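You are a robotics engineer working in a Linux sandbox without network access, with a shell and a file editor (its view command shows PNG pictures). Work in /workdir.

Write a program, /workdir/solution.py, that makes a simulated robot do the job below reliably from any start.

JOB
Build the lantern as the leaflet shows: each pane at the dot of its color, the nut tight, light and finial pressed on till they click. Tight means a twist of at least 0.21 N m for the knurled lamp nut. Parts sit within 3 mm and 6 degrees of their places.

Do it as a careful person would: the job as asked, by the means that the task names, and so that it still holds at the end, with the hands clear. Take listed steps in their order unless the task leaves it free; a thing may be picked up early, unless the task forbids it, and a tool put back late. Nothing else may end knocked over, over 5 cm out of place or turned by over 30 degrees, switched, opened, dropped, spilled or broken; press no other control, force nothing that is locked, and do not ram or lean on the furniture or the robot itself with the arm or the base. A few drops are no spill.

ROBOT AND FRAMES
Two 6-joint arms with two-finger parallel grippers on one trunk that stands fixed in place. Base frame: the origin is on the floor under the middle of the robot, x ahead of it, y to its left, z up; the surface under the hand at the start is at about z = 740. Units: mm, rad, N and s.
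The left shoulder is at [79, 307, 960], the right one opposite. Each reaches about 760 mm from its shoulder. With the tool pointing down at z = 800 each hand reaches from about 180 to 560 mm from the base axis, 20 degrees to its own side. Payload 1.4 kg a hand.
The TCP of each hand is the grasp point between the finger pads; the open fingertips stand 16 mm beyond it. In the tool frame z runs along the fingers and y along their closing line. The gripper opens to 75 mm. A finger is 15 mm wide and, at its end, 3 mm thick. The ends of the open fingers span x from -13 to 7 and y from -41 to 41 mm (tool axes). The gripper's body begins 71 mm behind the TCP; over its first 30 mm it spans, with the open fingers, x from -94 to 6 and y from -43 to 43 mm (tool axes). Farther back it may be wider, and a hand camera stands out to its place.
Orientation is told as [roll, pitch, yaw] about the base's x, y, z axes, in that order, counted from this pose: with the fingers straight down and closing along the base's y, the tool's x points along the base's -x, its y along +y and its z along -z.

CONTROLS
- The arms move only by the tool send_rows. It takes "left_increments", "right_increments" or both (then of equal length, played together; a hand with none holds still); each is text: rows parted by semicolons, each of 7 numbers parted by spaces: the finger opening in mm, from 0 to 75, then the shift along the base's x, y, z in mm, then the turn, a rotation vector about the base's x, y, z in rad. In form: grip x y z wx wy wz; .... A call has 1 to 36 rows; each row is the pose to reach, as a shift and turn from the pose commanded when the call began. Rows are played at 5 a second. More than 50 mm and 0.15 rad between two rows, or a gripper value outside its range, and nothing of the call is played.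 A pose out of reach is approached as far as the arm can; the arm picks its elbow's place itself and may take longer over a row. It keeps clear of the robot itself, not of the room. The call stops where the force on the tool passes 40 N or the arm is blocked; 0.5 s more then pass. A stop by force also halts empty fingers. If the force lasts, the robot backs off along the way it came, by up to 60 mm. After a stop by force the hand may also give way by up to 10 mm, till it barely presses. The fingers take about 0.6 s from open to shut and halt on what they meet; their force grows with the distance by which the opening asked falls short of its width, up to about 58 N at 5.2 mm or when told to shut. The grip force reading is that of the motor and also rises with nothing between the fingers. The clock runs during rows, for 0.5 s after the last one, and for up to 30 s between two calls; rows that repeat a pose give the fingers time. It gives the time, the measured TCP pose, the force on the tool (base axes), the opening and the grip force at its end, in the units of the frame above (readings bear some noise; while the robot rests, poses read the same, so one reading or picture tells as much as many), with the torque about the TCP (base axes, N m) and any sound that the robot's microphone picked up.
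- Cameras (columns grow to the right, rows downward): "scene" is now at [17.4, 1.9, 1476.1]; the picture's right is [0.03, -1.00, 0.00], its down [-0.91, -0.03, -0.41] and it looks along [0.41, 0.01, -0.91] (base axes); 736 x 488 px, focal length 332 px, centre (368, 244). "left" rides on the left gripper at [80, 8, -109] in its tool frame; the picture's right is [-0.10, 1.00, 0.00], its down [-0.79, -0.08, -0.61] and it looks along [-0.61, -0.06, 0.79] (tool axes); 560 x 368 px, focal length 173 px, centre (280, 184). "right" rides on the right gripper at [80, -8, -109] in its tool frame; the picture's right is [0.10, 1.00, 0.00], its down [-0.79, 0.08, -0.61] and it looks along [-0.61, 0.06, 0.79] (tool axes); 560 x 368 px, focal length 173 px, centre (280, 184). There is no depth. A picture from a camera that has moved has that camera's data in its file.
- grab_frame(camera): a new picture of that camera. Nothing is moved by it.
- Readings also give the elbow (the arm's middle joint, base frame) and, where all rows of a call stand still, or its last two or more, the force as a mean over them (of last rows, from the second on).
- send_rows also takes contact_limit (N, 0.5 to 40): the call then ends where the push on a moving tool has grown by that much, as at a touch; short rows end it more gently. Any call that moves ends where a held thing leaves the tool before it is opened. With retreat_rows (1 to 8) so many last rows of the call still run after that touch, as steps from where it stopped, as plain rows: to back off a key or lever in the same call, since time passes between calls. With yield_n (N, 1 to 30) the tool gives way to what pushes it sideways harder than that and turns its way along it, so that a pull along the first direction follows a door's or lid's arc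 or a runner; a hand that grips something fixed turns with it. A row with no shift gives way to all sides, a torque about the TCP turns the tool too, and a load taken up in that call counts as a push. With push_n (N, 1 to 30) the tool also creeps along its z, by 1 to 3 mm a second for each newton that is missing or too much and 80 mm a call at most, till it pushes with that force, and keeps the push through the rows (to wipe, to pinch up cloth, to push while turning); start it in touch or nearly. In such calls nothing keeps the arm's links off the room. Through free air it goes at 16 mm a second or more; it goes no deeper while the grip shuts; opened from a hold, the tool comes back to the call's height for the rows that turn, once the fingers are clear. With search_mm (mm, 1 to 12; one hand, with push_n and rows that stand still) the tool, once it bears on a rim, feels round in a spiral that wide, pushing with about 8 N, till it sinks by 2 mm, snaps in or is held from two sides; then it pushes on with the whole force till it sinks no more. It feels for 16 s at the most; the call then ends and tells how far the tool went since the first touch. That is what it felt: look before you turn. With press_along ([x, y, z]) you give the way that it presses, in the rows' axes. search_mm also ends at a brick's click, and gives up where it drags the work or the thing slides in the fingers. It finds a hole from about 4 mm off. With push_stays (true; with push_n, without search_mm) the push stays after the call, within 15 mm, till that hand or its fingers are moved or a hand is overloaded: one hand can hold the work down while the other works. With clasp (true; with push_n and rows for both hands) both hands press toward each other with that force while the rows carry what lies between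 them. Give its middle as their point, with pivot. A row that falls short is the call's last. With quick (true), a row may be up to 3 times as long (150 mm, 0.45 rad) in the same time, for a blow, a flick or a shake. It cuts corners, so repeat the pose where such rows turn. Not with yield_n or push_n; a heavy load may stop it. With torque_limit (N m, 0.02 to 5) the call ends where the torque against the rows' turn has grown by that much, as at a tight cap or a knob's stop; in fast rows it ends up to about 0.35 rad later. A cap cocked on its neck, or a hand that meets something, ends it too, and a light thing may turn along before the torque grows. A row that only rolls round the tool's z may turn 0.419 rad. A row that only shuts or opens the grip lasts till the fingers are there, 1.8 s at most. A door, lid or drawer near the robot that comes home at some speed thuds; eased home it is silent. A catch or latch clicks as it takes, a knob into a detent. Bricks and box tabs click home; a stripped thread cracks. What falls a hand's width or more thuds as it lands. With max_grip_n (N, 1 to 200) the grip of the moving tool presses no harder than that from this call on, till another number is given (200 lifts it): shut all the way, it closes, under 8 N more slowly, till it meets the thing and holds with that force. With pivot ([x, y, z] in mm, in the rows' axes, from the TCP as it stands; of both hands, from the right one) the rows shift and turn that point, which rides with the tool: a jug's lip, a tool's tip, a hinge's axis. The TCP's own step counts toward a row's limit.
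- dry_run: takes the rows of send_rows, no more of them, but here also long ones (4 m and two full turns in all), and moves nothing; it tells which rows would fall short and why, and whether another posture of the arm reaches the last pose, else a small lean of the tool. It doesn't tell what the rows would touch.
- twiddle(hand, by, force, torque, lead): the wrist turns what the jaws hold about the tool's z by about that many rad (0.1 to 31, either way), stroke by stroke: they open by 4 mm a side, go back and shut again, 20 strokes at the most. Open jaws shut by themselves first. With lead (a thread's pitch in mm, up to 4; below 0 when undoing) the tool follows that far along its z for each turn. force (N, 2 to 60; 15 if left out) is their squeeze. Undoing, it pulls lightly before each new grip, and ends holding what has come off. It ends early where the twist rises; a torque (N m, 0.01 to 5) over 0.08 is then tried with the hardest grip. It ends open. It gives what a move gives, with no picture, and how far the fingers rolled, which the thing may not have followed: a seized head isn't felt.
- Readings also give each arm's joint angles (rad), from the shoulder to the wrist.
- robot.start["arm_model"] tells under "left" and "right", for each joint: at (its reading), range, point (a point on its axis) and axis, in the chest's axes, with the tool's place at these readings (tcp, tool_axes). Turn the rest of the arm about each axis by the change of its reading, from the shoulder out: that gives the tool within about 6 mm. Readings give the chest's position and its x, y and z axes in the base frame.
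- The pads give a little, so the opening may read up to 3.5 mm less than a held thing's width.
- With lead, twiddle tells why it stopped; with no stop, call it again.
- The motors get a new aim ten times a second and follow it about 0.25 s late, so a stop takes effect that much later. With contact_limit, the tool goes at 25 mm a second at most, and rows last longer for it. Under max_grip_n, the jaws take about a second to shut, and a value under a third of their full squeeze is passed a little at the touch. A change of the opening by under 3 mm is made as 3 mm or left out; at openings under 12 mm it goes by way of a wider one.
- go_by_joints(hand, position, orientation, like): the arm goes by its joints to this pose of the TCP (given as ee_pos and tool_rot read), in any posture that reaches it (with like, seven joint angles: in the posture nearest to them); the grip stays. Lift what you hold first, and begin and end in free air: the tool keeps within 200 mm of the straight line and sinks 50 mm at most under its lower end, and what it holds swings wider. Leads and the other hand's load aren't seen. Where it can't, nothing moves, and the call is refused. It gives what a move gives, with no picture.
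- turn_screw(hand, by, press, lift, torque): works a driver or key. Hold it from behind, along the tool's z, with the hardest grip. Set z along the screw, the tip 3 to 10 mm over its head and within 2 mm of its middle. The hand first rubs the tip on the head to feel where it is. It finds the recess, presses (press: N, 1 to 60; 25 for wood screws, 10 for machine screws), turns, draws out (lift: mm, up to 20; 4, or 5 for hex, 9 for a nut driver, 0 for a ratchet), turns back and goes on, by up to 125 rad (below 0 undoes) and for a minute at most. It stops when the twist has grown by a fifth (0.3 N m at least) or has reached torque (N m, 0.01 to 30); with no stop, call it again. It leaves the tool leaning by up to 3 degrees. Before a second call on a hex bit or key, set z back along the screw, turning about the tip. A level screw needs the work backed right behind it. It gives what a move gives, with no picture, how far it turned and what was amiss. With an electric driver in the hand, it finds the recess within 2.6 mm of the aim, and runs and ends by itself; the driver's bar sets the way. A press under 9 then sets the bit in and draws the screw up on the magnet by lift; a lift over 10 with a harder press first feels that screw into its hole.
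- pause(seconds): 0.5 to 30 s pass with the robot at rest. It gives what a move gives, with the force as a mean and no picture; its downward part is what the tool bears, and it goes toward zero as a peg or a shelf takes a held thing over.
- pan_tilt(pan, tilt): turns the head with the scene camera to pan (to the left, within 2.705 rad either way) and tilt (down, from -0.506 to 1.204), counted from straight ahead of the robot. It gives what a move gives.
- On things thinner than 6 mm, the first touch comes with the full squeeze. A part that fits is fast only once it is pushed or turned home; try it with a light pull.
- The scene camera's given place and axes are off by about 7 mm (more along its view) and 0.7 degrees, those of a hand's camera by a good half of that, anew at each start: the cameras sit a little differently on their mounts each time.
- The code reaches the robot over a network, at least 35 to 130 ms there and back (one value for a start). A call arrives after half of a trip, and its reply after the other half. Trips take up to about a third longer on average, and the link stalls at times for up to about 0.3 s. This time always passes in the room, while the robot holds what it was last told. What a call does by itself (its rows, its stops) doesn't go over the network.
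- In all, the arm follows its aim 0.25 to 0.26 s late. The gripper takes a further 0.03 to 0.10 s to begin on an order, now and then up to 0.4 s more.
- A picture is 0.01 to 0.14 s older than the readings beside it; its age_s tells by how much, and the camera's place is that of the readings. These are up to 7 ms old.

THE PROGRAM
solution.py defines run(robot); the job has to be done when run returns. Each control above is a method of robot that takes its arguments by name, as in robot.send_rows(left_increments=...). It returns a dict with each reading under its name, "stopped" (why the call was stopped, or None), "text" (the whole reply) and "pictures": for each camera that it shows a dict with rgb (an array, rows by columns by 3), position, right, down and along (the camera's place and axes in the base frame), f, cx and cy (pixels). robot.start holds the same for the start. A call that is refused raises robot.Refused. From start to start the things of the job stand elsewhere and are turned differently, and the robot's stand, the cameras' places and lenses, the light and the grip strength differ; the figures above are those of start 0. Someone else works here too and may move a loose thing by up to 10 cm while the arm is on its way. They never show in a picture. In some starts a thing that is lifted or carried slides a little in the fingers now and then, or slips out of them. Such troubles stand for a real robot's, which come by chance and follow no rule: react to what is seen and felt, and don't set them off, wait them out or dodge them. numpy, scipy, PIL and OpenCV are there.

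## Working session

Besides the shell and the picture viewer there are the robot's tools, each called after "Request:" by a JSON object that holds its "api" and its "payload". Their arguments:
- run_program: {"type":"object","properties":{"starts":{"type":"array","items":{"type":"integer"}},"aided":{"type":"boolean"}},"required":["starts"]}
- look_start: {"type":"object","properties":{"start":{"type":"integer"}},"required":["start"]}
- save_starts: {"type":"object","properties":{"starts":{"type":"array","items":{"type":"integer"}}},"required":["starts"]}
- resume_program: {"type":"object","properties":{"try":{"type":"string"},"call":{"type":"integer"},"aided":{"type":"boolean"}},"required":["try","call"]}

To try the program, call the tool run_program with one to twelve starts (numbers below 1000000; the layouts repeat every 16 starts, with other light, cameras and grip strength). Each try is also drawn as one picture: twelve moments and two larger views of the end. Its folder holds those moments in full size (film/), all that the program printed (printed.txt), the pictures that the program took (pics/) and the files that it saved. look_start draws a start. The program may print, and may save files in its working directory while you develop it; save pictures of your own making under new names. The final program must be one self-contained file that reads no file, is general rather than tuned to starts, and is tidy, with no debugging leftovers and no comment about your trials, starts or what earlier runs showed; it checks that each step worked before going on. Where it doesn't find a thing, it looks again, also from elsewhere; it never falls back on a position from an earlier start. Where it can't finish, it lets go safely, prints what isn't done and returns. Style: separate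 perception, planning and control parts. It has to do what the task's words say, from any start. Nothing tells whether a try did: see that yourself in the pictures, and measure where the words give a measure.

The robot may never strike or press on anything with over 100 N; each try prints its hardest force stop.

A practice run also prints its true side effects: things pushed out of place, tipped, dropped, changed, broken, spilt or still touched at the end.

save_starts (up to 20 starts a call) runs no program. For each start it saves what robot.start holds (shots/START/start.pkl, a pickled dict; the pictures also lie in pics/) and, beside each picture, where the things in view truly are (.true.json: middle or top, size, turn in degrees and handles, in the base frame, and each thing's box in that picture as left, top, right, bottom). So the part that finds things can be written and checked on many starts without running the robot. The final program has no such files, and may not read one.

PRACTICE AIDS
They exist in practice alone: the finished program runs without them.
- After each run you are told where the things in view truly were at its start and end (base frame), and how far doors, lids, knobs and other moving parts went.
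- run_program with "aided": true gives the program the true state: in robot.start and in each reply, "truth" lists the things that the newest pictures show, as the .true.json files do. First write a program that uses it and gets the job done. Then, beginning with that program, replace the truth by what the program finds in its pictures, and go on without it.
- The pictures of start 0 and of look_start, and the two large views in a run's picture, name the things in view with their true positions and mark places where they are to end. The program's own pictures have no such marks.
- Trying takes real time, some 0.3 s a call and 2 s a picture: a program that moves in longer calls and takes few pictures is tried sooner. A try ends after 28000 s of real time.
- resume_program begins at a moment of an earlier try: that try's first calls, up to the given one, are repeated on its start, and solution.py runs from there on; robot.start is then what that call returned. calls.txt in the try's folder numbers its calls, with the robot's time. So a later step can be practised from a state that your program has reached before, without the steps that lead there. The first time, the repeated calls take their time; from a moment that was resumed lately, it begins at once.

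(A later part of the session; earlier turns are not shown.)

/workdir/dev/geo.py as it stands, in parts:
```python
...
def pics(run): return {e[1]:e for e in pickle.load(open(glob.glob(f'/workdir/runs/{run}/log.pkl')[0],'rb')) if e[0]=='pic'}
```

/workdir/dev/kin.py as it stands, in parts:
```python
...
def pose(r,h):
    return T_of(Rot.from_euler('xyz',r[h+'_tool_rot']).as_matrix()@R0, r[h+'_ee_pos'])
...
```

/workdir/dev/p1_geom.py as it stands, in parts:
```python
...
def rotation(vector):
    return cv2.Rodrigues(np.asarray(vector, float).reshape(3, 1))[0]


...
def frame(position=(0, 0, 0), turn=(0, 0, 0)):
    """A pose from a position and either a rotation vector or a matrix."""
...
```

View /workdir/tmp/a.png

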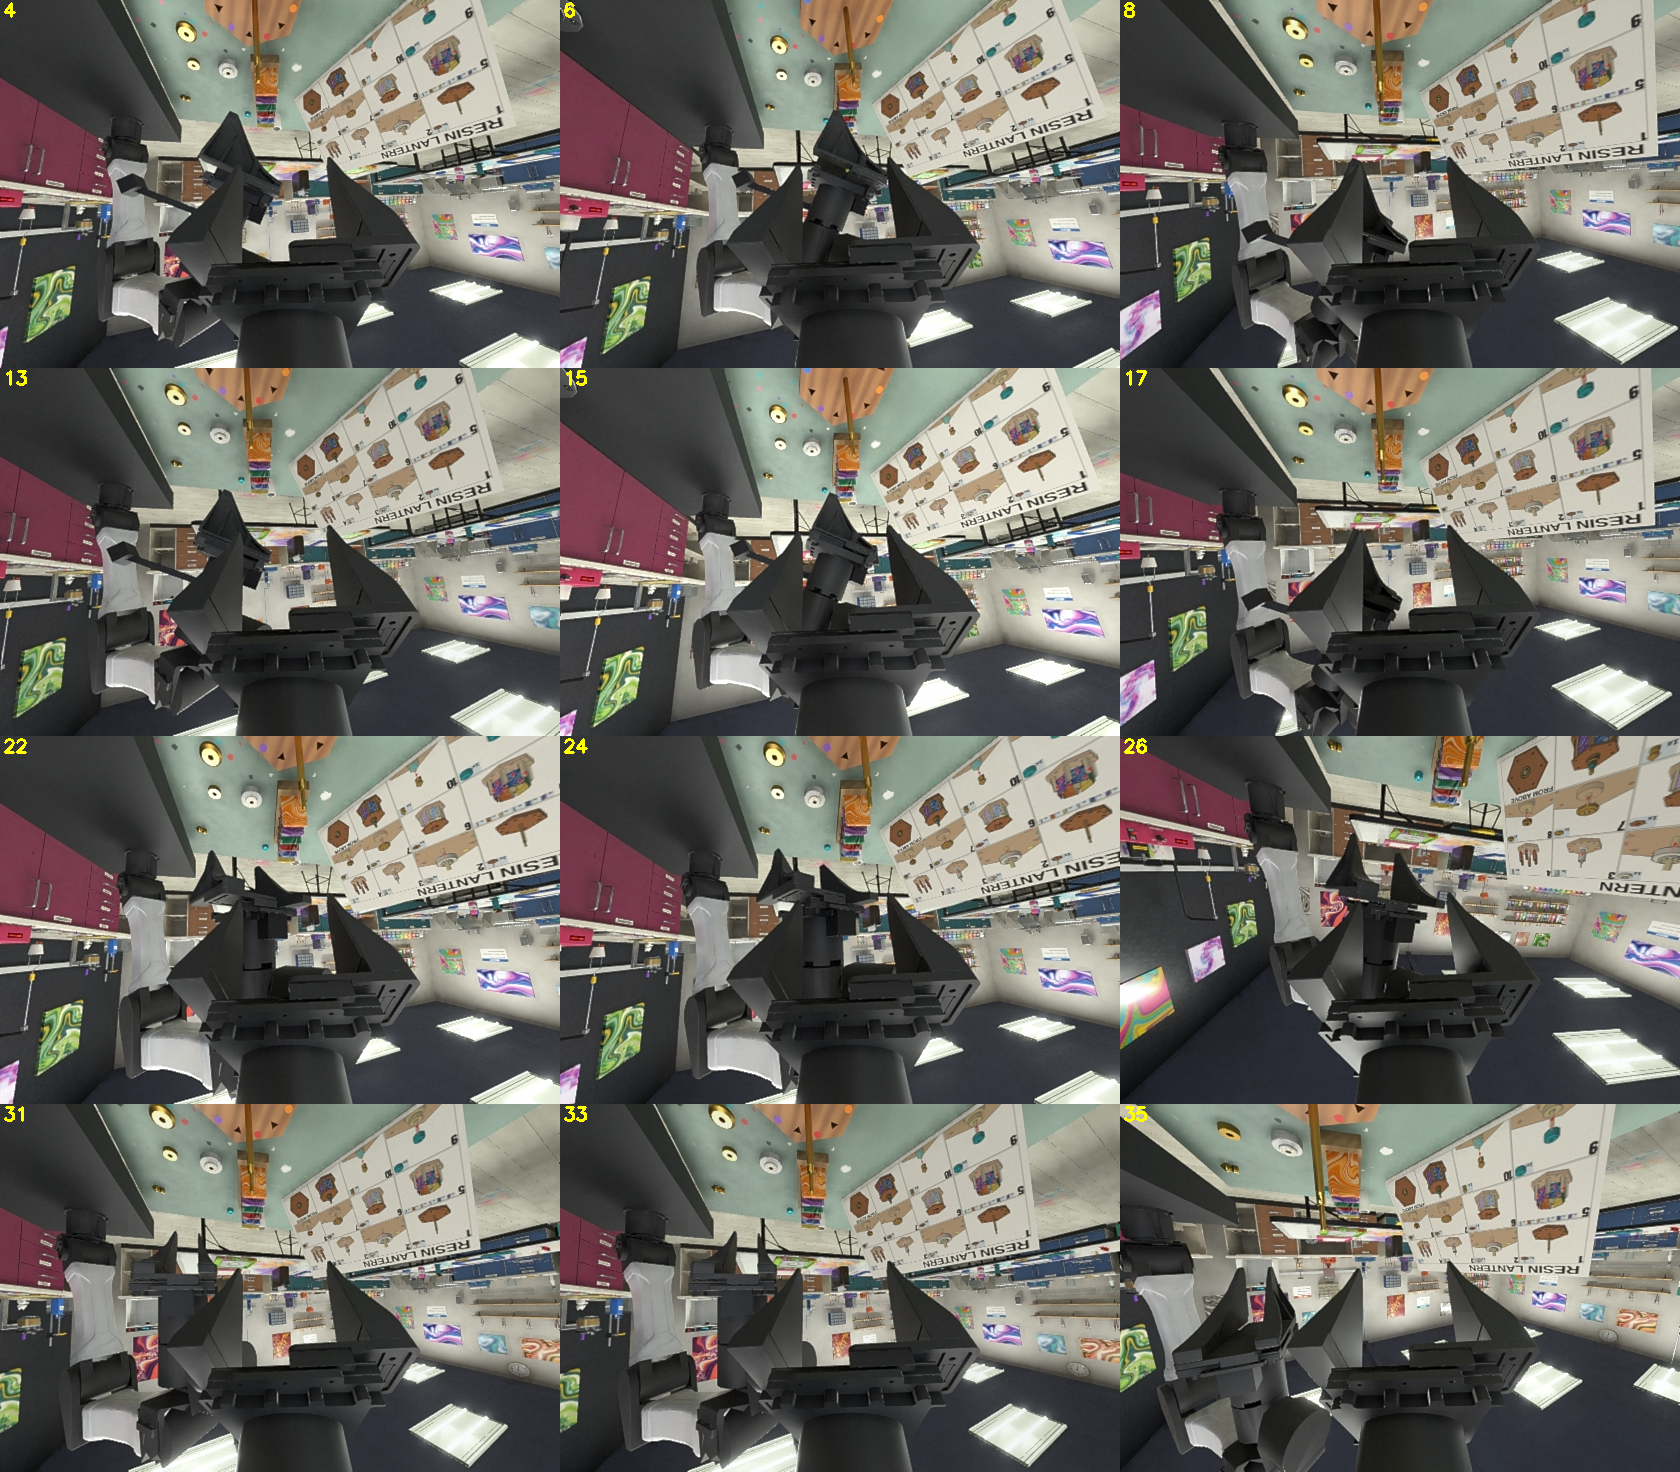

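```bash
cd /workdir; cat > dev/p2_arm.py <<'E'


# =============================================================================
# The arm: kinematics. Joints are turn, shoulder, elbow, wrist pitch, wrist yaw and roll.
# =============================================================================

SIDES = {"left": 1, "right": -1}
TOOL_DOWN = np.diag([-1.0, 1.0, -1.0])


def tool_pose(position, yaw=0.0, tilt=0.0):
    """The tool with its closing line level, pointing down and tilted toward the heading yaw."""
    return frame(position, rotation(UP * yaw) @ rotation((0, -tilt, 0)) @ TOOL_DOWN)


class Linkage:
    """Closed-form kinematics of one arm; every method takes stacks of poses or joints."""

    SHOULDER_OUT, UPPER, FORE, WRIST = 20.0, 264.0, (-60.0, 245.0), 74.0
    WRIST_TO_TCP = np.array([44.0, 0.0, 166.4])
    LOW = np.array([-2.55, -1.536, 0.035, -1.536, -1.536, -2.059])
    HIGH = np.array([2.55, 2.059, 3.054, 1.536, 1.536, 2.059])

    def __init__(self, side, chest):
        self.root = np.asarray(chest, float) + (60.0, 300.0 * side, 0.0)

    def joints(self, poses):
        """Joint angles, and how far (rad) they are from the nearest limit; below 0 out of reach."""
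        axes = poses[..., :3, :3]
        wrist = poses[..., :3, 3] - axes @ self.WRIST_TO_TCP - self.root
        turn = np.arctan2(wrist[..., 1], wrist[..., 0])
        out = np.stack([np.cos(turn), np.sin(turn), np.zeros_like(turn)], axis=-1)
        along = axes[..., 2]
        pitch = np.arctan2((along * out).sum(axis=-1), along[..., 2])
        pitch = np.where(pitch < -0.5, pitch + 2 * math.pi, pitch)
        yaw = np.arcsin(np.clip(np.cross(out, along)[..., 2], -1, 1))
        across = out * np.cos(pitch)[..., None] - UP * np.sin(pitch)[..., None]
        roll = np.arctan2(-(across * axes[..., 1]).sum(axis=-1), (across * axes[..., 0]).sum(axis=-1))
        u = np.hypot(wrist[..., 0], wrist[..., 1]) - self.SHOULDER_OUT - self.WRIST * np.sin(pitch)
        z = wrist[..., 2] - self.WRIST * np.cos(pitch)
        fore = math.hypot(*self.FORE)
        cosine = (u * u + z * z - self.UPPER ** 2 - fore ** 2) / (2 * self.UPPER * fore)
        bend = np.arccos(np.clip(cosine, -1, 1))
        shoulder = np.arctan2(u, z) - np.arctan2(fore * np.sin(bend), self.UPPER + fore * np.cos(bend))
        elbow = bend - math.atan2(*self.FORE)
        angles = np.stack([turn, shoulder, elbow, pitch - shoulder - elbow, yaw, roll], axis=-1)
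        margin = np.minimum(angles - self.LOW, self.HIGH - angles).min(axis=-1)
        return angles, np.minimum(margin, np.minimum(bend - 0.3, (1 - cosine) * 4))

    def chain(self, angles):
        """The tool's pose, and each joint's axis and a point on it."""
        turn, shoulder, elbow, wrist, yaw, roll = np.moveaxis(np.asarray(angles, float), -1, 0)[..., None]
        out = np.concatenate([np.cos(turn), np.sin(turn), np.zeros_like(turn)], axis=-1)
        side = np.cross(UP, out)

        def pitched(angle):
            return out * np.cos(angle) - UP * np.sin(angle), out * np.sin(angle) + UP * np.cos(angle)

        points = [self.root + 0 * out, self.root + self.SHOULDER_OUT * out]
        points.append(points[-1] + self.UPPER * pitched(shoulder)[1])
        across, along = pitched(shoulder + elbow)
        points.append(points[-1] + self.FORE[0] * across + self.FORE[1] * along)
        across, along = pitched(shoulder + elbow + wrist)
        points += [points[-1] + self.WRIST * along] * 2
        z = along * np.cos(yaw) + side * np.sin(yaw)
        x = across * np.cos(roll) + np.cross(z, across) * np.sin(roll)
        poses = np.zeros(x.shape[:-1] + (4, 4))
        poses[..., :3, :3] = np.stack([x, np.cross(z, x), z], axis=-1)
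        poses[..., :3, 3] = points[-1] + poses[..., :3, :3] @ self.WRIST_TO_TCP
        poses[..., 3, 3] = 1
        return poses, np.stack([UP + 0 * out, side, side, side, -across, z], axis=-2), np.stack(points, axis=-2)
E
cat > dev/load.py <<'E'
import os
for _f in sorted(os.listdir('/workdir/dev')):
    if _f[0]=='p' and _f[1].isdigit() and _f.endswith('.py'):
        exec(compile(open('/workdir/dev/'+_f).read(),'/workdir/dev/'+_f,'exec'))
exec(open('/workdir/dev/geo.py').read())
E
cat > tmp/k2.py <<'E'
exec(open('dev/load.py').read()); sys.path.insert(0,'dev'); import kin
for h in SIDES:
    L=Linkage(SIDES[h],[0,0,960]); d=[]
    for e in pics('004_start5').values():
        if e[2]==h:
            T=kin.pose(e[4],h); q,m=L.joints(T); d.append(np.r_[q,np.array(e[4][h+'_joint angles'])[[0,1,3,4,5,6]],np.abs(L.chain(q)[0]-T).max()])
    print(np.array(d)[:3])
L=Linkage(-1,[0,0,960])
for z in (760,850,900,950):
  print('z',z,' rows r, cols tilt; entry = max |rel heading| feasible contiguous from 0 (or range)')
  tl=[-40,-20,0,10,20,30,40,50,60,75,90]; print('    ',*['%8d'%t for t in tl])
  for r in (150,200,250,300,350,400,450,475,500,525,550,600,650):
    row=[]
    for t in tl:
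        hs=np.arange(0,181,5); P=np.array([tool_pose(L.root*[1,1,0]+[r,0,z],a*DEG,t*DEG) for a in hs]); ok=L.joints(P)[1]>0.07
        row.append('%8s'%('%d-%d%s'%(hs[ok].min(),hs[ok].max(),'' if ok.sum()==(hs[ok].max()-hs[ok].min())//5+1 else '*') if ok.any() else '.'))
    print('%4d'%r,*row)
E
python3 tmp/k2.py
```

```text
[[-0.487  0.115  2.232  0.419 -0.65   0.882  0.487  0.115  2.232  0.417  0.92  -0.883  0.   ]
 [-0.972  0.351  1.641  0.69  -0.115  0.057  0.972  0.351  1.642  0.689  1.456 -0.056  0.   ]
 [-0.942  0.184  2.128  0.547  0.102  0.835  0.941  0.185  2.128  0.546  1.672 -0.834  0.   ]]
[[ 0.92   1.081  0.43   1.357  0.016  0.466  0.92   1.079  0.436  1.353  1.555  0.466  0.   ]
 [ 1.145  0.93   0.922  1.186 -0.032 -0.075  1.145  0.93   0.923  1.185  1.602 -0.075  0.   ]
 [ 0.935  0.667  1.334  1.009  0.332 -0.266  0.935  0.667  1.333  1.011  1.239 -0.265  0.   ]]
z 760  rows r, cols tilt; entry = max |rel heading| feasible contiguous from 0 (or range)
          -40      -20        0       10       20       30       40       50       60       75       90
 150    0-135    0-125    0-125    0-115   30-105    55-90    60-80    55-65    45-45        .        .
 200    0-140    0-135    0-125    0-115    0-105     5-95    40-85    45-75    45-65    40-45        .
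 250    0-140    0-130    0-120    0-115    0-105    0-100     0-90    30-80    40-70    40-60        .
 300   20-135    0-130    0-120    0-115    0-105    0-100     0-95     0-85    20-75    45-65        .
 350   50-130    0-125    0-120    0-115    0-110    0-100     0-95     0-90     0-80    40-70        .
 400   65-125   10-125    0-115    0-115    0-110    0-105     0-95     0-90     0-85    35-70        .
 450   80-125   60-120    0-115    0-115    0-110    0-105     0-95     0-90     0-85    20-75        .
 475   90-125   75-120    0-115    0-115    0-110    0-105    0-100     0-90     0-85     0-75        .
 500   95-120   85-120   60-115    0-115    0-110    0-100     0-95     0-90     0-85     0-75    60-60
 525  100-120  100-120   95-115   70-115     0-85     0-85     0-80     0-80     0-80     0-75    50-65
 550  110-120  110-120        .        .     0-50     0-70     0-70     0-75     0-75     0-70    40-65
 600  120-120        .        .        .        .     0-25     0-50     0-55     0-60     0-65     0-65
 650        .        .        .        .        .        .        .     0-35     0-45     0-55     0-55
z 850  rows r, cols tilt; entry = max |rel heading| feasible contiguous from 0 (or range)
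          -40      -20        0       10       20       30       40       50       60       75       90
 150    0-140    0-145    0-125    0-115    0-105     0-90     0-80    30-65    35-45        .        .
 200    0-145    0-135    0-125    0-115    0-105     0-95     0-85    30-75    40-65    40-45        .
 250   25-140    0-130    0-120    0-115    0-105    0-100     0-90     0-80    30-70    45-60        .
 300   50-135    0-130    0-120    0-115    0-105    0-100     0-95     0-85     0-75    35-65        .
 350   65-130    0-125    0-120    0-115    0-110    0-100     0-95     0-90     0-80    10-70        .
 400   75-125   50-125    0-115    0-115    0-110    0-105     0-95     0-90     0-85     0-70        .
 450   85-125   70-120    0-115    0-115    0-110    0-105     0-95     0-90     0-85     0-75    60-60
 475   90-125   80-120   40-115    0-115    0-110    0-100     0-90     0-85     0-85     0-75    50-60
 500   95-120   90-120   80-115    0-115     0-95     0-90     0-85     0-85     0-80     0-75    40-60
 525  105-120  105-120  115-115        .     0-65     0-75     0-75     0-75     0-75     0-75    25-65
 550  110-120  115-120        .        .     0-10     0-60     0-65     0-70     0-70     0-70     0-65
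 600        .        .        .        .        .        .     0-40     0-55     0-60     0-65     0-65
 650        .        .        .        .        .        .        .     0-30     0-45     0-55     0-60
z 900  rows r, cols tilt; entry = max |rel heading| feasible contiguous from 0 (or range)
          -40      -20        0       10       20       30       40       50       60       75       90
 150    0-170    0-145    0-125    0-115    0-105     0-90     0-80     0-65    15-45    15-15        .
 200   35-150    0-135    0-125    0-115    0-105     0-95     0-85     0-75    15-65    35-45        .
 250   55-140    0-130    0-120    0-115    0-105    0-100     0-90     0-80     0-70    40-60        .
 300   65-135    0-130    0-120    0-115    0-105    0-100     0-95     0-85     0-75    30-65        .
 350   75-130   45-125    0-120    0-115    0-110    0-100     0-95     0-90     0-80     0-70        .
 400   85-125   65-125    0-115    0-115    0-110    0-105     0-95     0-90     0-85     0-70    55-55
 450   90-125   85-120   30-115    0-115    0-105     0-95     0-90     0-85     0-80     0-75    35-60
 475   95-125   90-120   75-115    0-115     0-90     0-90     0-85     0-80     0-80     0-75    20-60
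 500  100-120  100-120  110-115        .     0-75     0-80     0-80     0-80     0-75     0-75     0-60
 525  105-120  110-120        .        .     0-35     0-65     0-70     0-75     0-75     0-75     0-65
 550  110-120  120-120        .        .        .     0-45     0-60     0-65     0-70     0-70     0-65
 600        .        .        .        .        .        .     0-35     0-50     0-55     0-65     0-65
 650        .        .        .        .        .        .        .     0-25     0-40     0-55     0-65
z 950  rows r, cols tilt; entry = max |rel heading| feasible contiguous from 0 (or range)
          -40      -20        0       10       20       30       40       50       60       75       90
 150   75-170    0-145    0-125    0-115    0-105     0-90     0-75     0-60    10-45        .        .
 200   75-150    0-135    0-125    0-115    0-105     0-95     0-85     0-75     0-65    15-45        .
 250   75-140   35-130    0-120    0-115    0-105    0-100     0-90     0-80     0-70    20-60        .
 300   80-135   55-130    0-120    0-115    0-105    0-100     0-95     0-85     0-75     0-65    40-50
 350   85-130   70-125    0-120    0-115    0-110    0-100     0-90     0-85     0-80     0-70    15-55
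 400   90-125   85-125    0-115    0-115    0-100     0-90     0-85     0-85     0-80     0-70     0-55
 450  100-125   95-120  100-115     0-75     0-80     0-80     0-80     0-80     0-75     0-75     0-60
 475  100-125  105-120        .        .     0-70     0-75     0-75     0-75     0-75     0-75     0-60
 500  105-120  110-120        .        .     0-40     0-65     0-70     0-75     0-75     0-70     0-60
 525  110-120  120-120        .        .        .     0-50     0-60     0-65     0-70     0-70     0-65
 550  115-120        .        .        .        .     0-25     0-50     0-60     0-65     0-70     0-65
 600        .        .        .        .        .        .     0-15     0-40     0-55     0-60     0-65
 650        .        .        .        .        .        .        .      0-5     0-35     0-50     0-65
```

```bash
cd /workdir; cat > tmp/k3.py <<'E'
exec(open('dev/load.py').read()); sys.path.insert(0,'dev'); import kin
L=Linkage(-1,[0,0,960]); log=pickle.load(open('runs/004_start3/log.pkl','rb'))
np.set_printoptions(precision=1,suppress=True,linewidth=200,formatter={'float':lambda v:'%6.1f'%v})
pq=pc=None
for e in log[:75]:
    if e[0]=='move': C=e[3]; r=e[4]
    else: r=e[3]
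    T=kin.pose(r,'right'); q=L.joints(T)[0]; c=L.joints(C)[0]
    if pq is not None: print('%3d %5.1f'%(e[1],r['clock']),'dc',(c-pc)*1000,'dq',(q-pq)*1000,'off',(c-q)*1000,(C-T)[:3,3])
    pq,pc=q,c
print(log[5][4]['text'])
E
python3 tmp/k3.py
```

```text
  2   2.6 dc [   0.0    0.0    0.0    0.0   -0.0   -0.0] dq [   2.8    2.5   -3.7   -7.0   -9.4   13.0] off [  -2.9  -10.0    8.0   -9.1   -4.3    6.6] [   0.4   -1.4    1.3]
  3   3.4 dc [   0.0    0.0    0.0    0.0    0.0    0.0] dq [  -0.1   -1.4    1.9   -2.5    0.0   -0.1] off [  -2.9   -8.5    6.0   -6.6   -4.4    6.7] [   0.3   -1.4    1.3]
  4   4.2 dc [   0.0    0.0    0.0    0.0    0.0    0.0] dq [   0.0   -0.0   -0.4    0.4    0.0    0.0] off [  -2.9   -8.5    6.4   -7.0   -4.4    6.7] [   0.3   -1.4    1.2]
  5   5.0 dc [  -0.6    3.7   -4.2    0.5    0.2   -0.6] dq [  -0.8   -0.0   -2.1    0.1   -0.7   -0.7] off [  -2.7   -4.8    4.2   -6.5   -3.4    6.8] [   0.7   -1.1    0.6]
  6   5.8 dc [  -0.6    3.7   -4.2    0.5    0.2   -0.6] dq [   0.6    2.1   -2.9   -1.2   -0.2    0.5] off [  -3.9   -3.2    2.9   -4.8   -3.0    5.7] [   0.7   -1.5    0.4]
  7   6.6 dc [  -0.6    3.7   -4.3    0.6    0.2   -0.6] dq [  -0.9    3.9   -5.7    1.8   -0.4    1.1] off [  -3.6   -3.4    4.4   -6.0   -2.5    4.1] [   0.6   -1.4    0.1]
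  8   7.4 dc [  -1.2    7.4   -8.6    1.1    0.4   -1.1] dq [  -1.4    3.3   -5.1   -0.2    1.8   -2.2] off [  -3.4    0.7    0.9   -4.7   -3.9    5.2] [   1.2   -1.4   -0.3]
  9   8.2 dc [  -1.8   11.1  -13.0    1.8    0.6   -1.7] dq [  -3.8   12.8  -15.6   -0.2   -0.0    0.2] off [  -1.3   -1.0    3.5   -2.6   -3.2    3.4] [  -0.1   -0.9   -0.6]
 10   9.0 dc [  -2.3   14.9  -17.5    2.6    0.8   -2.2] dq [  -1.6   13.9  -16.8   -2.2   -0.1    0.4] off [  -2.0   -0.0    2.8    2.2   -2.4    0.9] [  -1.0   -1.3   -0.9]
 11   9.8 dc [   1.1   -7.4    8.8   -1.3   -0.4    1.1] dq [  -0.2    0.4    2.2    2.3    0.0   -0.2] off [  -0.7   -7.9    9.3   -1.5   -2.8    2.1] [  -1.9   -1.0    0.0]
 12  10.6 dc [   1.2   -7.4    8.7   -1.3   -0.4    1.1] dq [   0.8   -4.7   10.1   -1.4   -0.3    0.7] off [  -0.3  -10.6    8.0   -1.4   -2.9    2.5] [  -1.6   -0.8    1.3]
 13  11.4 dc [   1.2   -7.4    8.7   -1.2   -0.4    1.1] dq [   0.5   -8.3    9.2    0.1   -0.2    0.5] off [   0.4   -9.8    7.4   -2.8   -3.1    3.1] [  -1.2   -0.5    1.2]
 14  12.2 dc [   1.2   -7.4    8.6   -1.2   -0.4    1.1] dq [   2.3   -6.1    5.7    2.5    0.2   -0.6] off [  -0.8  -11.0   10.4   -6.4   -3.7    4.9] [  -1.0   -0.9    0.9]
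 15  12.9 dc [   1.2   -7.4    8.5   -1.1   -0.4    1.1] dq [   2.4   -7.9   10.0   -0.2   -0.2    0.4] off [  -2.0  -10.6    8.8   -7.4   -4.0    5.6] [  -0.3   -1.2    1.2]
 16  13.8 dc [   1.2   -7.4    8.5   -1.1   -0.4    1.1] dq [  -0.7   -9.1   10.1   -1.0    0.2   -0.6] off [  -0.1   -8.9    7.2   -7.4   -4.6    7.4] [   0.0   -0.5    1.1]
 17  14.6 dc [   1.8  -11.1   12.6   -1.5   -0.6    1.7] dq [   2.6   -9.2   10.4   -0.2   -0.9    2.5] off [  -0.9  -10.8    9.4   -8.7   -4.4    6.7] [  -0.2   -0.8    1.1]
 18  15.3 dc [   1.9  -11.1   12.4   -1.3   -0.6    1.8] dq [  -0.7  -10.8   12.8    2.0    0.2   -0.6] off [   1.6  -11.1    9.1  -12.0   -5.2    9.1] [   0.5    0.2    1.4]
 19  16.1 dc [  -3.7   22.2  -25.0    2.8    1.3   -3.5] dq [  -0.9   13.2  -17.9   -2.3    0.3   -0.8] off [  -1.2   -2.1    2.0   -6.9   -4.3    6.3] [   1.3   -0.6    0.4]
 20  16.9 dc [   3.0    0.8   -0.9    0.1   -1.0    2.8] dq [   3.3    0.4   -1.6    1.2   -1.1    3.1] off [  -1.6   -1.8    2.7   -8.0   -4.2    6.0] [   1.4   -0.7    0.1]
 21  17.8 dc [   2.9    0.8   -0.9    0.1   -1.0    2.8] dq [   2.8    0.8   -1.8   -1.0   -0.3    0.8] off [  -1.5   -1.8    3.7   -6.9   -4.9    8.0] [   0.9   -0.8   -0.2]
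 22  18.5 dc [   2.9    0.8   -0.9    0.1   -1.0    2.8] dq [   3.5    1.3   -2.2    1.0   -1.2    3.3] off [  -2.0   -2.3    5.0   -7.8   -4.7    7.5] [   0.8   -1.0   -0.4]
 23  19.3 dc [   5.9    1.6   -1.8    0.3   -2.0    5.5] dq [   6.4    1.1   -1.3   -1.8   -2.8    7.9] off [  -2.5   -1.7    4.4   -5.8   -3.9    5.2] [   0.5   -1.2   -0.5]
 24  20.1 dc [   8.8    2.5   -2.9    0.4   -3.0    8.3] dq [   8.8    1.0   -0.4   -0.6   -3.0    8.2] off [  -2.4   -0.2    2.0   -4.7   -3.9    5.2] [   0.9   -1.1   -0.3]
 25  20.9 dc [  11.7    3.5   -4.0    0.6   -4.0   11.0] dq [  11.9    3.8   -4.7    1.0   -2.4    9.4] off [  -2.7   -0.5    2.6   -5.1   -5.6    6.8] [   0.9   -1.4   -0.4]
 26  21.7 dc [  -5.8   -1.8    2.0   -0.3    2.0   -5.5] dq [  -4.2    0.0   -0.8    0.8   -1.3    0.7] off [  -4.3   -2.3    5.5   -6.2   -2.3    0.6] [   0.5   -1.8   -0.6]
 27  22.5 dc [  -5.8   -1.7    2.0   -0.3    2.0   -5.5] dq [  -4.2    0.6   -1.1    0.5    0.1   -0.2] off [  -5.9   -4.6    8.5   -7.0   -0.4   -4.7] [   0.0   -2.4   -0.7]
 28  23.3 dc [  -5.9   -1.7    1.9   -0.3    2.0   -5.5] dq [  -8.1   -2.6    3.1   -1.6    1.0   -2.9] off [  -3.7   -3.7    7.4   -5.7    0.6   -7.3] [  -0.2   -1.6   -0.7]
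 29  24.1 dc [  -5.9   -1.6    1.9   -0.3    2.0   -5.5] dq [  -5.2    2.4   -2.7    2.3   -0.9   -3.0] off [  -4.4   -7.8   11.9   -8.3    3.5   -9.9] [  -0.8   -1.6   -0.6]
 30  24.9 dc [  -5.9   -1.6    1.8   -0.2    2.0   -5.5] dq [  -6.0   -1.4    3.4   -1.1    2.1   -5.7] off [  -4.3   -7.9   10.3   -7.5    3.5   -9.7] [  -0.6   -1.5   -0.1]
 31  25.7 dc [  -5.9   -1.5    1.8   -0.2    2.0   -5.5] dq [  -7.4   -2.6    3.4   -0.8    0.5   -7.0] off [  -2.7   -6.9    8.7   -6.9    5.0   -8.3] [  -0.5   -0.6    0.0]
 32  26.5 dc [  -8.9   -2.2    2.5   -0.3    3.0   -8.3] dq [  -7.7   -0.1    2.6    1.4   -0.4   -7.2] off [  -3.9   -9.1    8.6   -8.6    8.4   -9.4] [  -0.1   -0.4    0.8]
 33  27.3 dc [  -8.9   -2.1    2.4   -0.2    3.0   -8.4] dq [  -8.5   -0.0    0.4   -0.5    0.8   -8.0] off [  -4.3  -11.2   10.6   -8.4   10.6   -9.7] [  -0.7   -0.3    0.9]
 34  28.1 dc [  17.8    4.4   -5.0    0.5   -6.1   16.7] dq [  15.3   -2.3    1.8   -1.5   -1.4    1.2] off [  -1.8   -4.5    3.8   -6.4    5.9    5.8] [   0.4    0.7    0.6]
 35  28.9 dc [   0.0   -0.3   -3.6    3.9    0.0    0.0] dq [   0.2    0.4   -0.5    0.1   -0.1    0.2] off [  -2.1   -5.2    0.7   -2.5    6.0    5.5] [   0.3    0.6    1.6]
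 36  29.7 dc [   0.0   -0.3   -3.6    3.9    0.0    0.0] dq [  -0.4    1.9   -6.6    2.7    2.2   -0.4] off [  -1.6   -7.4    3.7   -1.3    3.9    6.0] [  -0.7    0.2    1.4]
 37  30.5 dc [   0.0   -0.3   -3.7    3.9    0.0    0.0] dq [   1.4   -2.1   -0.6   -1.4   -1.5    1.3] off [  -3.1   -5.6    0.6    4.0    5.3    4.6] [  -1.1   -0.2    1.5]
 38  31.3 dc [   0.0   -0.5   -7.4    7.9    0.0    0.0] dq [  -1.9    0.3   -5.9    5.6    0.7   -1.8] off [  -1.1   -6.3   -1.0    6.3    4.7    6.4] [  -1.4    0.4    2.1]
 39  32.1 dc [   0.0   -0.6  -11.2   11.8    0.0    0.0] dq [   1.9    0.8  -16.5   13.7   -0.6    1.7] off [  -3.0   -7.8    4.4    4.4    5.3    4.7] [  -2.2   -0.4    1.1]
 40  32.8 dc [   0.0   -0.7  -15.1   15.8    0.0    0.0] dq [  -0.7    1.2  -14.1   16.0    0.2   -0.7] off [  -2.2   -9.7    3.4    4.2    5.0    5.4] [  -2.0   -0.1    2.0]
 41  33.6 dc [   0.0    0.3    7.6   -7.9    0.0    0.0] dq [  -1.3   -1.5    2.0    2.5   -0.2    0.6] off [  -0.9   -7.9    9.0   -6.1    5.3    4.8] [  -1.0    0.6    0.2]
 42  34.4 dc [   0.0    0.4    7.5   -7.9    0.0    0.0] dq [   1.0    0.1    6.3   -1.4    0.3   -0.9] off [  -1.9   -7.6   10.2  -12.7    5.0    5.7] [   0.3    0.5    0.0]
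 43  35.2 dc [   0.0    0.4    7.5   -7.9    0.0    0.0] dq [   0.6   -1.0   11.5   -8.6   -0.2    0.5] off [  -2.4   -6.2    6.2  -12.0    5.2    5.2] [   1.2    0.5    0.7]
 44  36.0 dc [   0.0    0.5    7.4   -7.9    0.0    0.0] dq [   0.2   -1.1    7.3   -6.1   -0.1    0.2] off [  -2.7   -4.6    6.3  -13.8    5.3    5.0] [   1.6    0.5    0.2]
 45  36.8 dc [   0.0    0.5    7.3   -7.9    0.0    0.0] dq [   0.3    0.4    3.0   -5.4   -0.1    0.3] off [  -3.0   -4.5   10.6  -16.2    5.3    4.7] [   1.1    0.3   -1.0]
 46  37.6 dc [   0.0    0.6    7.3   -7.9    0.0    0.0] dq [  -0.8    0.1    9.8   -9.9    0.3   -0.8] off [  -2.1   -4.0    8.1  -14.1    5.1    5.5] [   1.2    0.6   -0.5]
 47  38.5 dc [   0.0    1.0   10.8  -11.8    0.0    0.0] dq [  -1.4    0.6   11.3  -11.8   -0.2    0.6] off [  -0.7   -3.5    7.6  -14.1    5.3    4.9] [   1.2    1.1   -0.5]
 48  39.3 dc [   0.0    1.1   10.7  -11.8    0.0    0.0] dq [  -0.0    0.1   11.2  -12.3    0.0   -0.0] off [  -0.7   -2.5    7.1  -13.6    5.3    4.9] [   1.2    1.1   -0.7]
 49  40.1 dc [   0.0   -2.1  -21.5   23.6    0.0    0.0] dq [   1.0    0.4  -16.6    5.2    0.4   -0.9] off [  -1.7   -5.1    2.3    4.8    4.9    5.8] [  -1.8    0.1    0.8]
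 50  40.8 dc [  -7.9  -20.7    2.7   -9.2    9.1  -24.4] dq [  -4.9  -19.6   -0.8    4.4    1.3   -8.3] off [  -4.7   -6.2    5.8   -8.8   12.6  -10.2] [   0.6    0.1    0.7]
 51  42.4 dc [   0.0    0.0    0.0    0.0    0.0    0.0] dq [  -0.9   -0.9    1.8   -0.9    1.4   -3.7] off [  -3.8   -5.2    3.9   -7.9   11.2   -6.6] [   0.8    0.4    0.9]
 52  43.2 dc [  69.5   94.1  -56.7  -24.5  -94.3   56.2] dq [  65.8   81.9  -40.0  -29.6  -63.1   37.3] off [  -0.1    6.9  -12.9   -2.7  -20.0   12.3] [   4.6   -1.7    1.7]
 53  44.3 dc [ -23.5 -214.9  258.3  -46.5   27.3    4.0] dq [ -24.4 -200.5  239.4  -31.4   -5.1    6.2] off [   0.8   -7.5    6.1  -17.8   12.4   10.1] [   2.0    3.3    1.0]
 54  45.3 dc [ -27.7  135.8 -182.7   17.2  116.4  -20.8] dq [ -26.5  116.7 -159.2  -18.1  107.9   -3.9] off [  -0.4   11.6  -17.4   17.5   20.9   -6.8] [  -0.3    3.0    0.6]
 55  46.1 dc [  10.0   48.1  -38.1   24.3 -108.5  -23.7] dq [   8.4   49.1  -43.0   27.0  -64.1  -17.9] off [   1.2   10.7  -12.6   14.9  -23.5  -12.5] [   0.6   -4.0   -0.4]
 56  46.9 dc [ -36.8  -95.2   81.0   32.7   88.5  -13.8] dq [ -26.8  -76.0   55.4   44.6   38.1  -11.0] off [  -8.8   -8.5   13.1    3.0   26.9  -15.3] [  -4.2    0.1   -1.2]
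 57  48.5 dc [   0.0    0.0    0.0    0.0    0.0    0.0] dq [  -2.7   -6.7    8.4    4.4   14.9   -2.6] off [  -6.1   -1.8    4.7   -1.4   12.0  -12.8] [  -0.7   -0.7   -0.7]
 58  49.3 dc [ -22.1  -51.5   33.5  -59.3   61.8  -60.2] dq [ -19.8  -53.8   37.3  -41.8   51.6  -51.2] off [  -8.4    0.4    0.9  -18.8   22.3  -21.8] [   4.3    0.7    0.8]
 59  50.4 dc [  56.6  257.9 -305.0  194.1  -75.8    6.5] dq [  50.3  246.3 -290.0  137.8  -37.1   -7.5] off [  -2.1   12.0  -14.1   37.5  -16.4   -7.7] [  -4.5   -5.0   -1.4]
 60  51.2 dc [  46.5  -24.3   36.1  -73.1  -90.5   86.3] dq [  45.9   -8.6   18.0  -14.7  -80.8   61.8] off [  -1.5   -3.7    4.0  -20.9  -26.2   16.7] [   4.9   -3.0    1.1]
 61  52.2 dc [ -42.7 -255.4  301.9 -126.0   65.5   48.8] dq [ -34.7 -254.0  300.0 -118.2   19.8   60.7] off [  -9.6   -5.1    5.9  -28.6   19.5    4.8] [   5.1    1.5    1.3]
 62  53.0 dc [ -59.0  105.2 -179.4  160.0  -11.5  -88.9] dq [ -60.7   92.4 -165.5   94.6    7.6  -58.1] off [  -7.9    7.7   -8.0   36.8    0.4  -26.0] [  -6.0   -4.8   -1.6]
 63  54.6 dc [   0.0    0.0    0.0    0.0    0.0    0.0] dq [  -0.6    3.0   -6.1   34.9   -2.0   -9.1] off [  -7.3    4.7   -1.9    1.9    2.4  -16.9] [   0.6   -2.7   -1.0]
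 64  55.6 dc [ 126.6  152.5 -135.9   -6.5 -106.3   47.3] dq [ 121.2  146.7 -122.4  -10.1  -80.8   22.9] off [  -1.8   10.6  -15.4    5.5  -23.2    7.5] [   3.6   -3.3    0.8]
 65  56.4 dc [ -91.6 -104.6   86.0  -33.0   68.8  -88.2] dq [ -89.1  -85.4   58.2   -7.6   21.8  -57.7] off [  -4.3   -8.6   12.4  -19.8   23.9  -23.0] [   1.4    1.7   -0.1]
 66  57.2 dc [ 109.1   -2.7   64.5  -45.0  -39.4  210.4] dq [ 101.1   -4.5   68.8  -45.2    3.6  147.4] off [   3.7   -6.8    8.1  -19.6  -19.1   40.0] [   2.7    0.7    0.8]
 67  58.2 dc [-100.7 -132.0  137.6  -49.6  169.3 -192.1] dq [ -94.3 -134.0  137.4  -49.4  119.4 -128.3] off [  -2.7   -4.9    8.3  -19.9   30.8  -23.7] [   1.8    3.7    0.2]
 68  59.0 dc [  80.0  133.6 -119.3   55.3 -122.6   74.5] dq [  76.5  125.0 -107.0   15.8  -65.4   34.0] off [   0.8    3.7   -4.0   19.7  -26.4   16.8] [  -2.6   -4.3   -0.7]
 69  60.6 dc [   0.0    0.0    0.0    0.0    0.0    0.0] dq [   1.3    1.3   -1.2   12.3  -19.3    9.7] off [  -0.4    2.4   -2.8    7.4   -7.1    7.0] [  -0.7   -1.3   -0.2]
 70  61.4 dc [ -82.8   15.2   17.1  -16.4   -2.9  -86.0] dq [ -82.2   15.5   10.6   -2.8   -3.7  -62.1] off [  -1.0    2.1    3.6   -6.2   -6.3  -17.0] [   0.9   -2.0   -1.4]
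 71  62.2 dc [ -15.6  -85.6   19.0    5.1   -4.9   -0.9] dq [ -13.1  -78.0   20.5    2.6   -1.8  -11.4] off [  -3.5   -5.5    2.0   -3.7   -9.4   -6.5] [   0.8   -2.9    1.4]
 72  63.0 dc [  50.6  -77.1  134.2  -37.8   44.5   93.2] dq [  47.1  -74.5  127.9  -20.2   22.2   65.7] off [  -0.0   -8.0    8.2  -21.2   12.9   21.1] [   2.1    3.7    0.8]
 73  64.0 dc [-100.8  185.2 -290.4  149.4   85.3 -128.4] dq [ -95.6  168.1 -267.2   93.5   78.5  -83.6] off [  -5.2    9.1  -14.9   34.6   19.7  -23.7] [  -4.5   -0.3    0.1]
 74  65.0 dc [ 127.8    2.2   55.4  -83.1 -181.5  174.3] dq [ 121.0    4.3   40.1  -37.3 -135.0  131.3] off [   1.6    7.0    0.4  -11.2  -26.8   19.3] [   3.3   -2.2   -1.8]
 75  66.6 dc [   0.0    0.0    0.0    0.0    0.0    0.0] dq [   1.1    1.5   -0.1   -6.7  -14.7   12.4] off [   0.4    5.6    0.5   -4.5  -12.1    6.9] [   1.3   -1.2   -1.7]
clock: 5.8
left_ee_pos: [256.7, 463.2, 1010.0]
left_tool_rot: [0.007, 0.002, 0.011]
left_wrist_force: [-0.1, -0.2, 0.1]
left_ft_torque: [-0.01, -0.01, -0.04]
left_finger_gap: 75.1
left_grip_force: 0.0
left_joint angles: [-0.593, 0.073, 0.0, 1.63, 1.435, 1.578, -0.583]
left_elbow: [93.1, 321.9, 1223.0]
right_ee_pos: [401.3, -228.5, 959.6]
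right_tool_rot: [0.001, -0.344, 0.213]
right_wrist_force: [-6.7, -0.6, -2.7]
right_ft_torque: [0.02, 0.04, 0.09]
right_finger_gap: 75.1
right_grip_force: 0.0
right_joint angles: [0.204, 0.143, 0.0, 1.749, 0.906, 1.566, -0.007]
right_elbow: [116.8, -288.0, 1220.8]
right joints allow a turn about the tool's z of: [2.094, -2.094]
chest position: [0.2, -0.0, 960.0]
chest axes: [[1.0, 0.0, 0.0], [0.0, 1.0, 0.0], [0.0, 0.0, 1.0]]
head pan, tilt: [0.257, 1.178]
```

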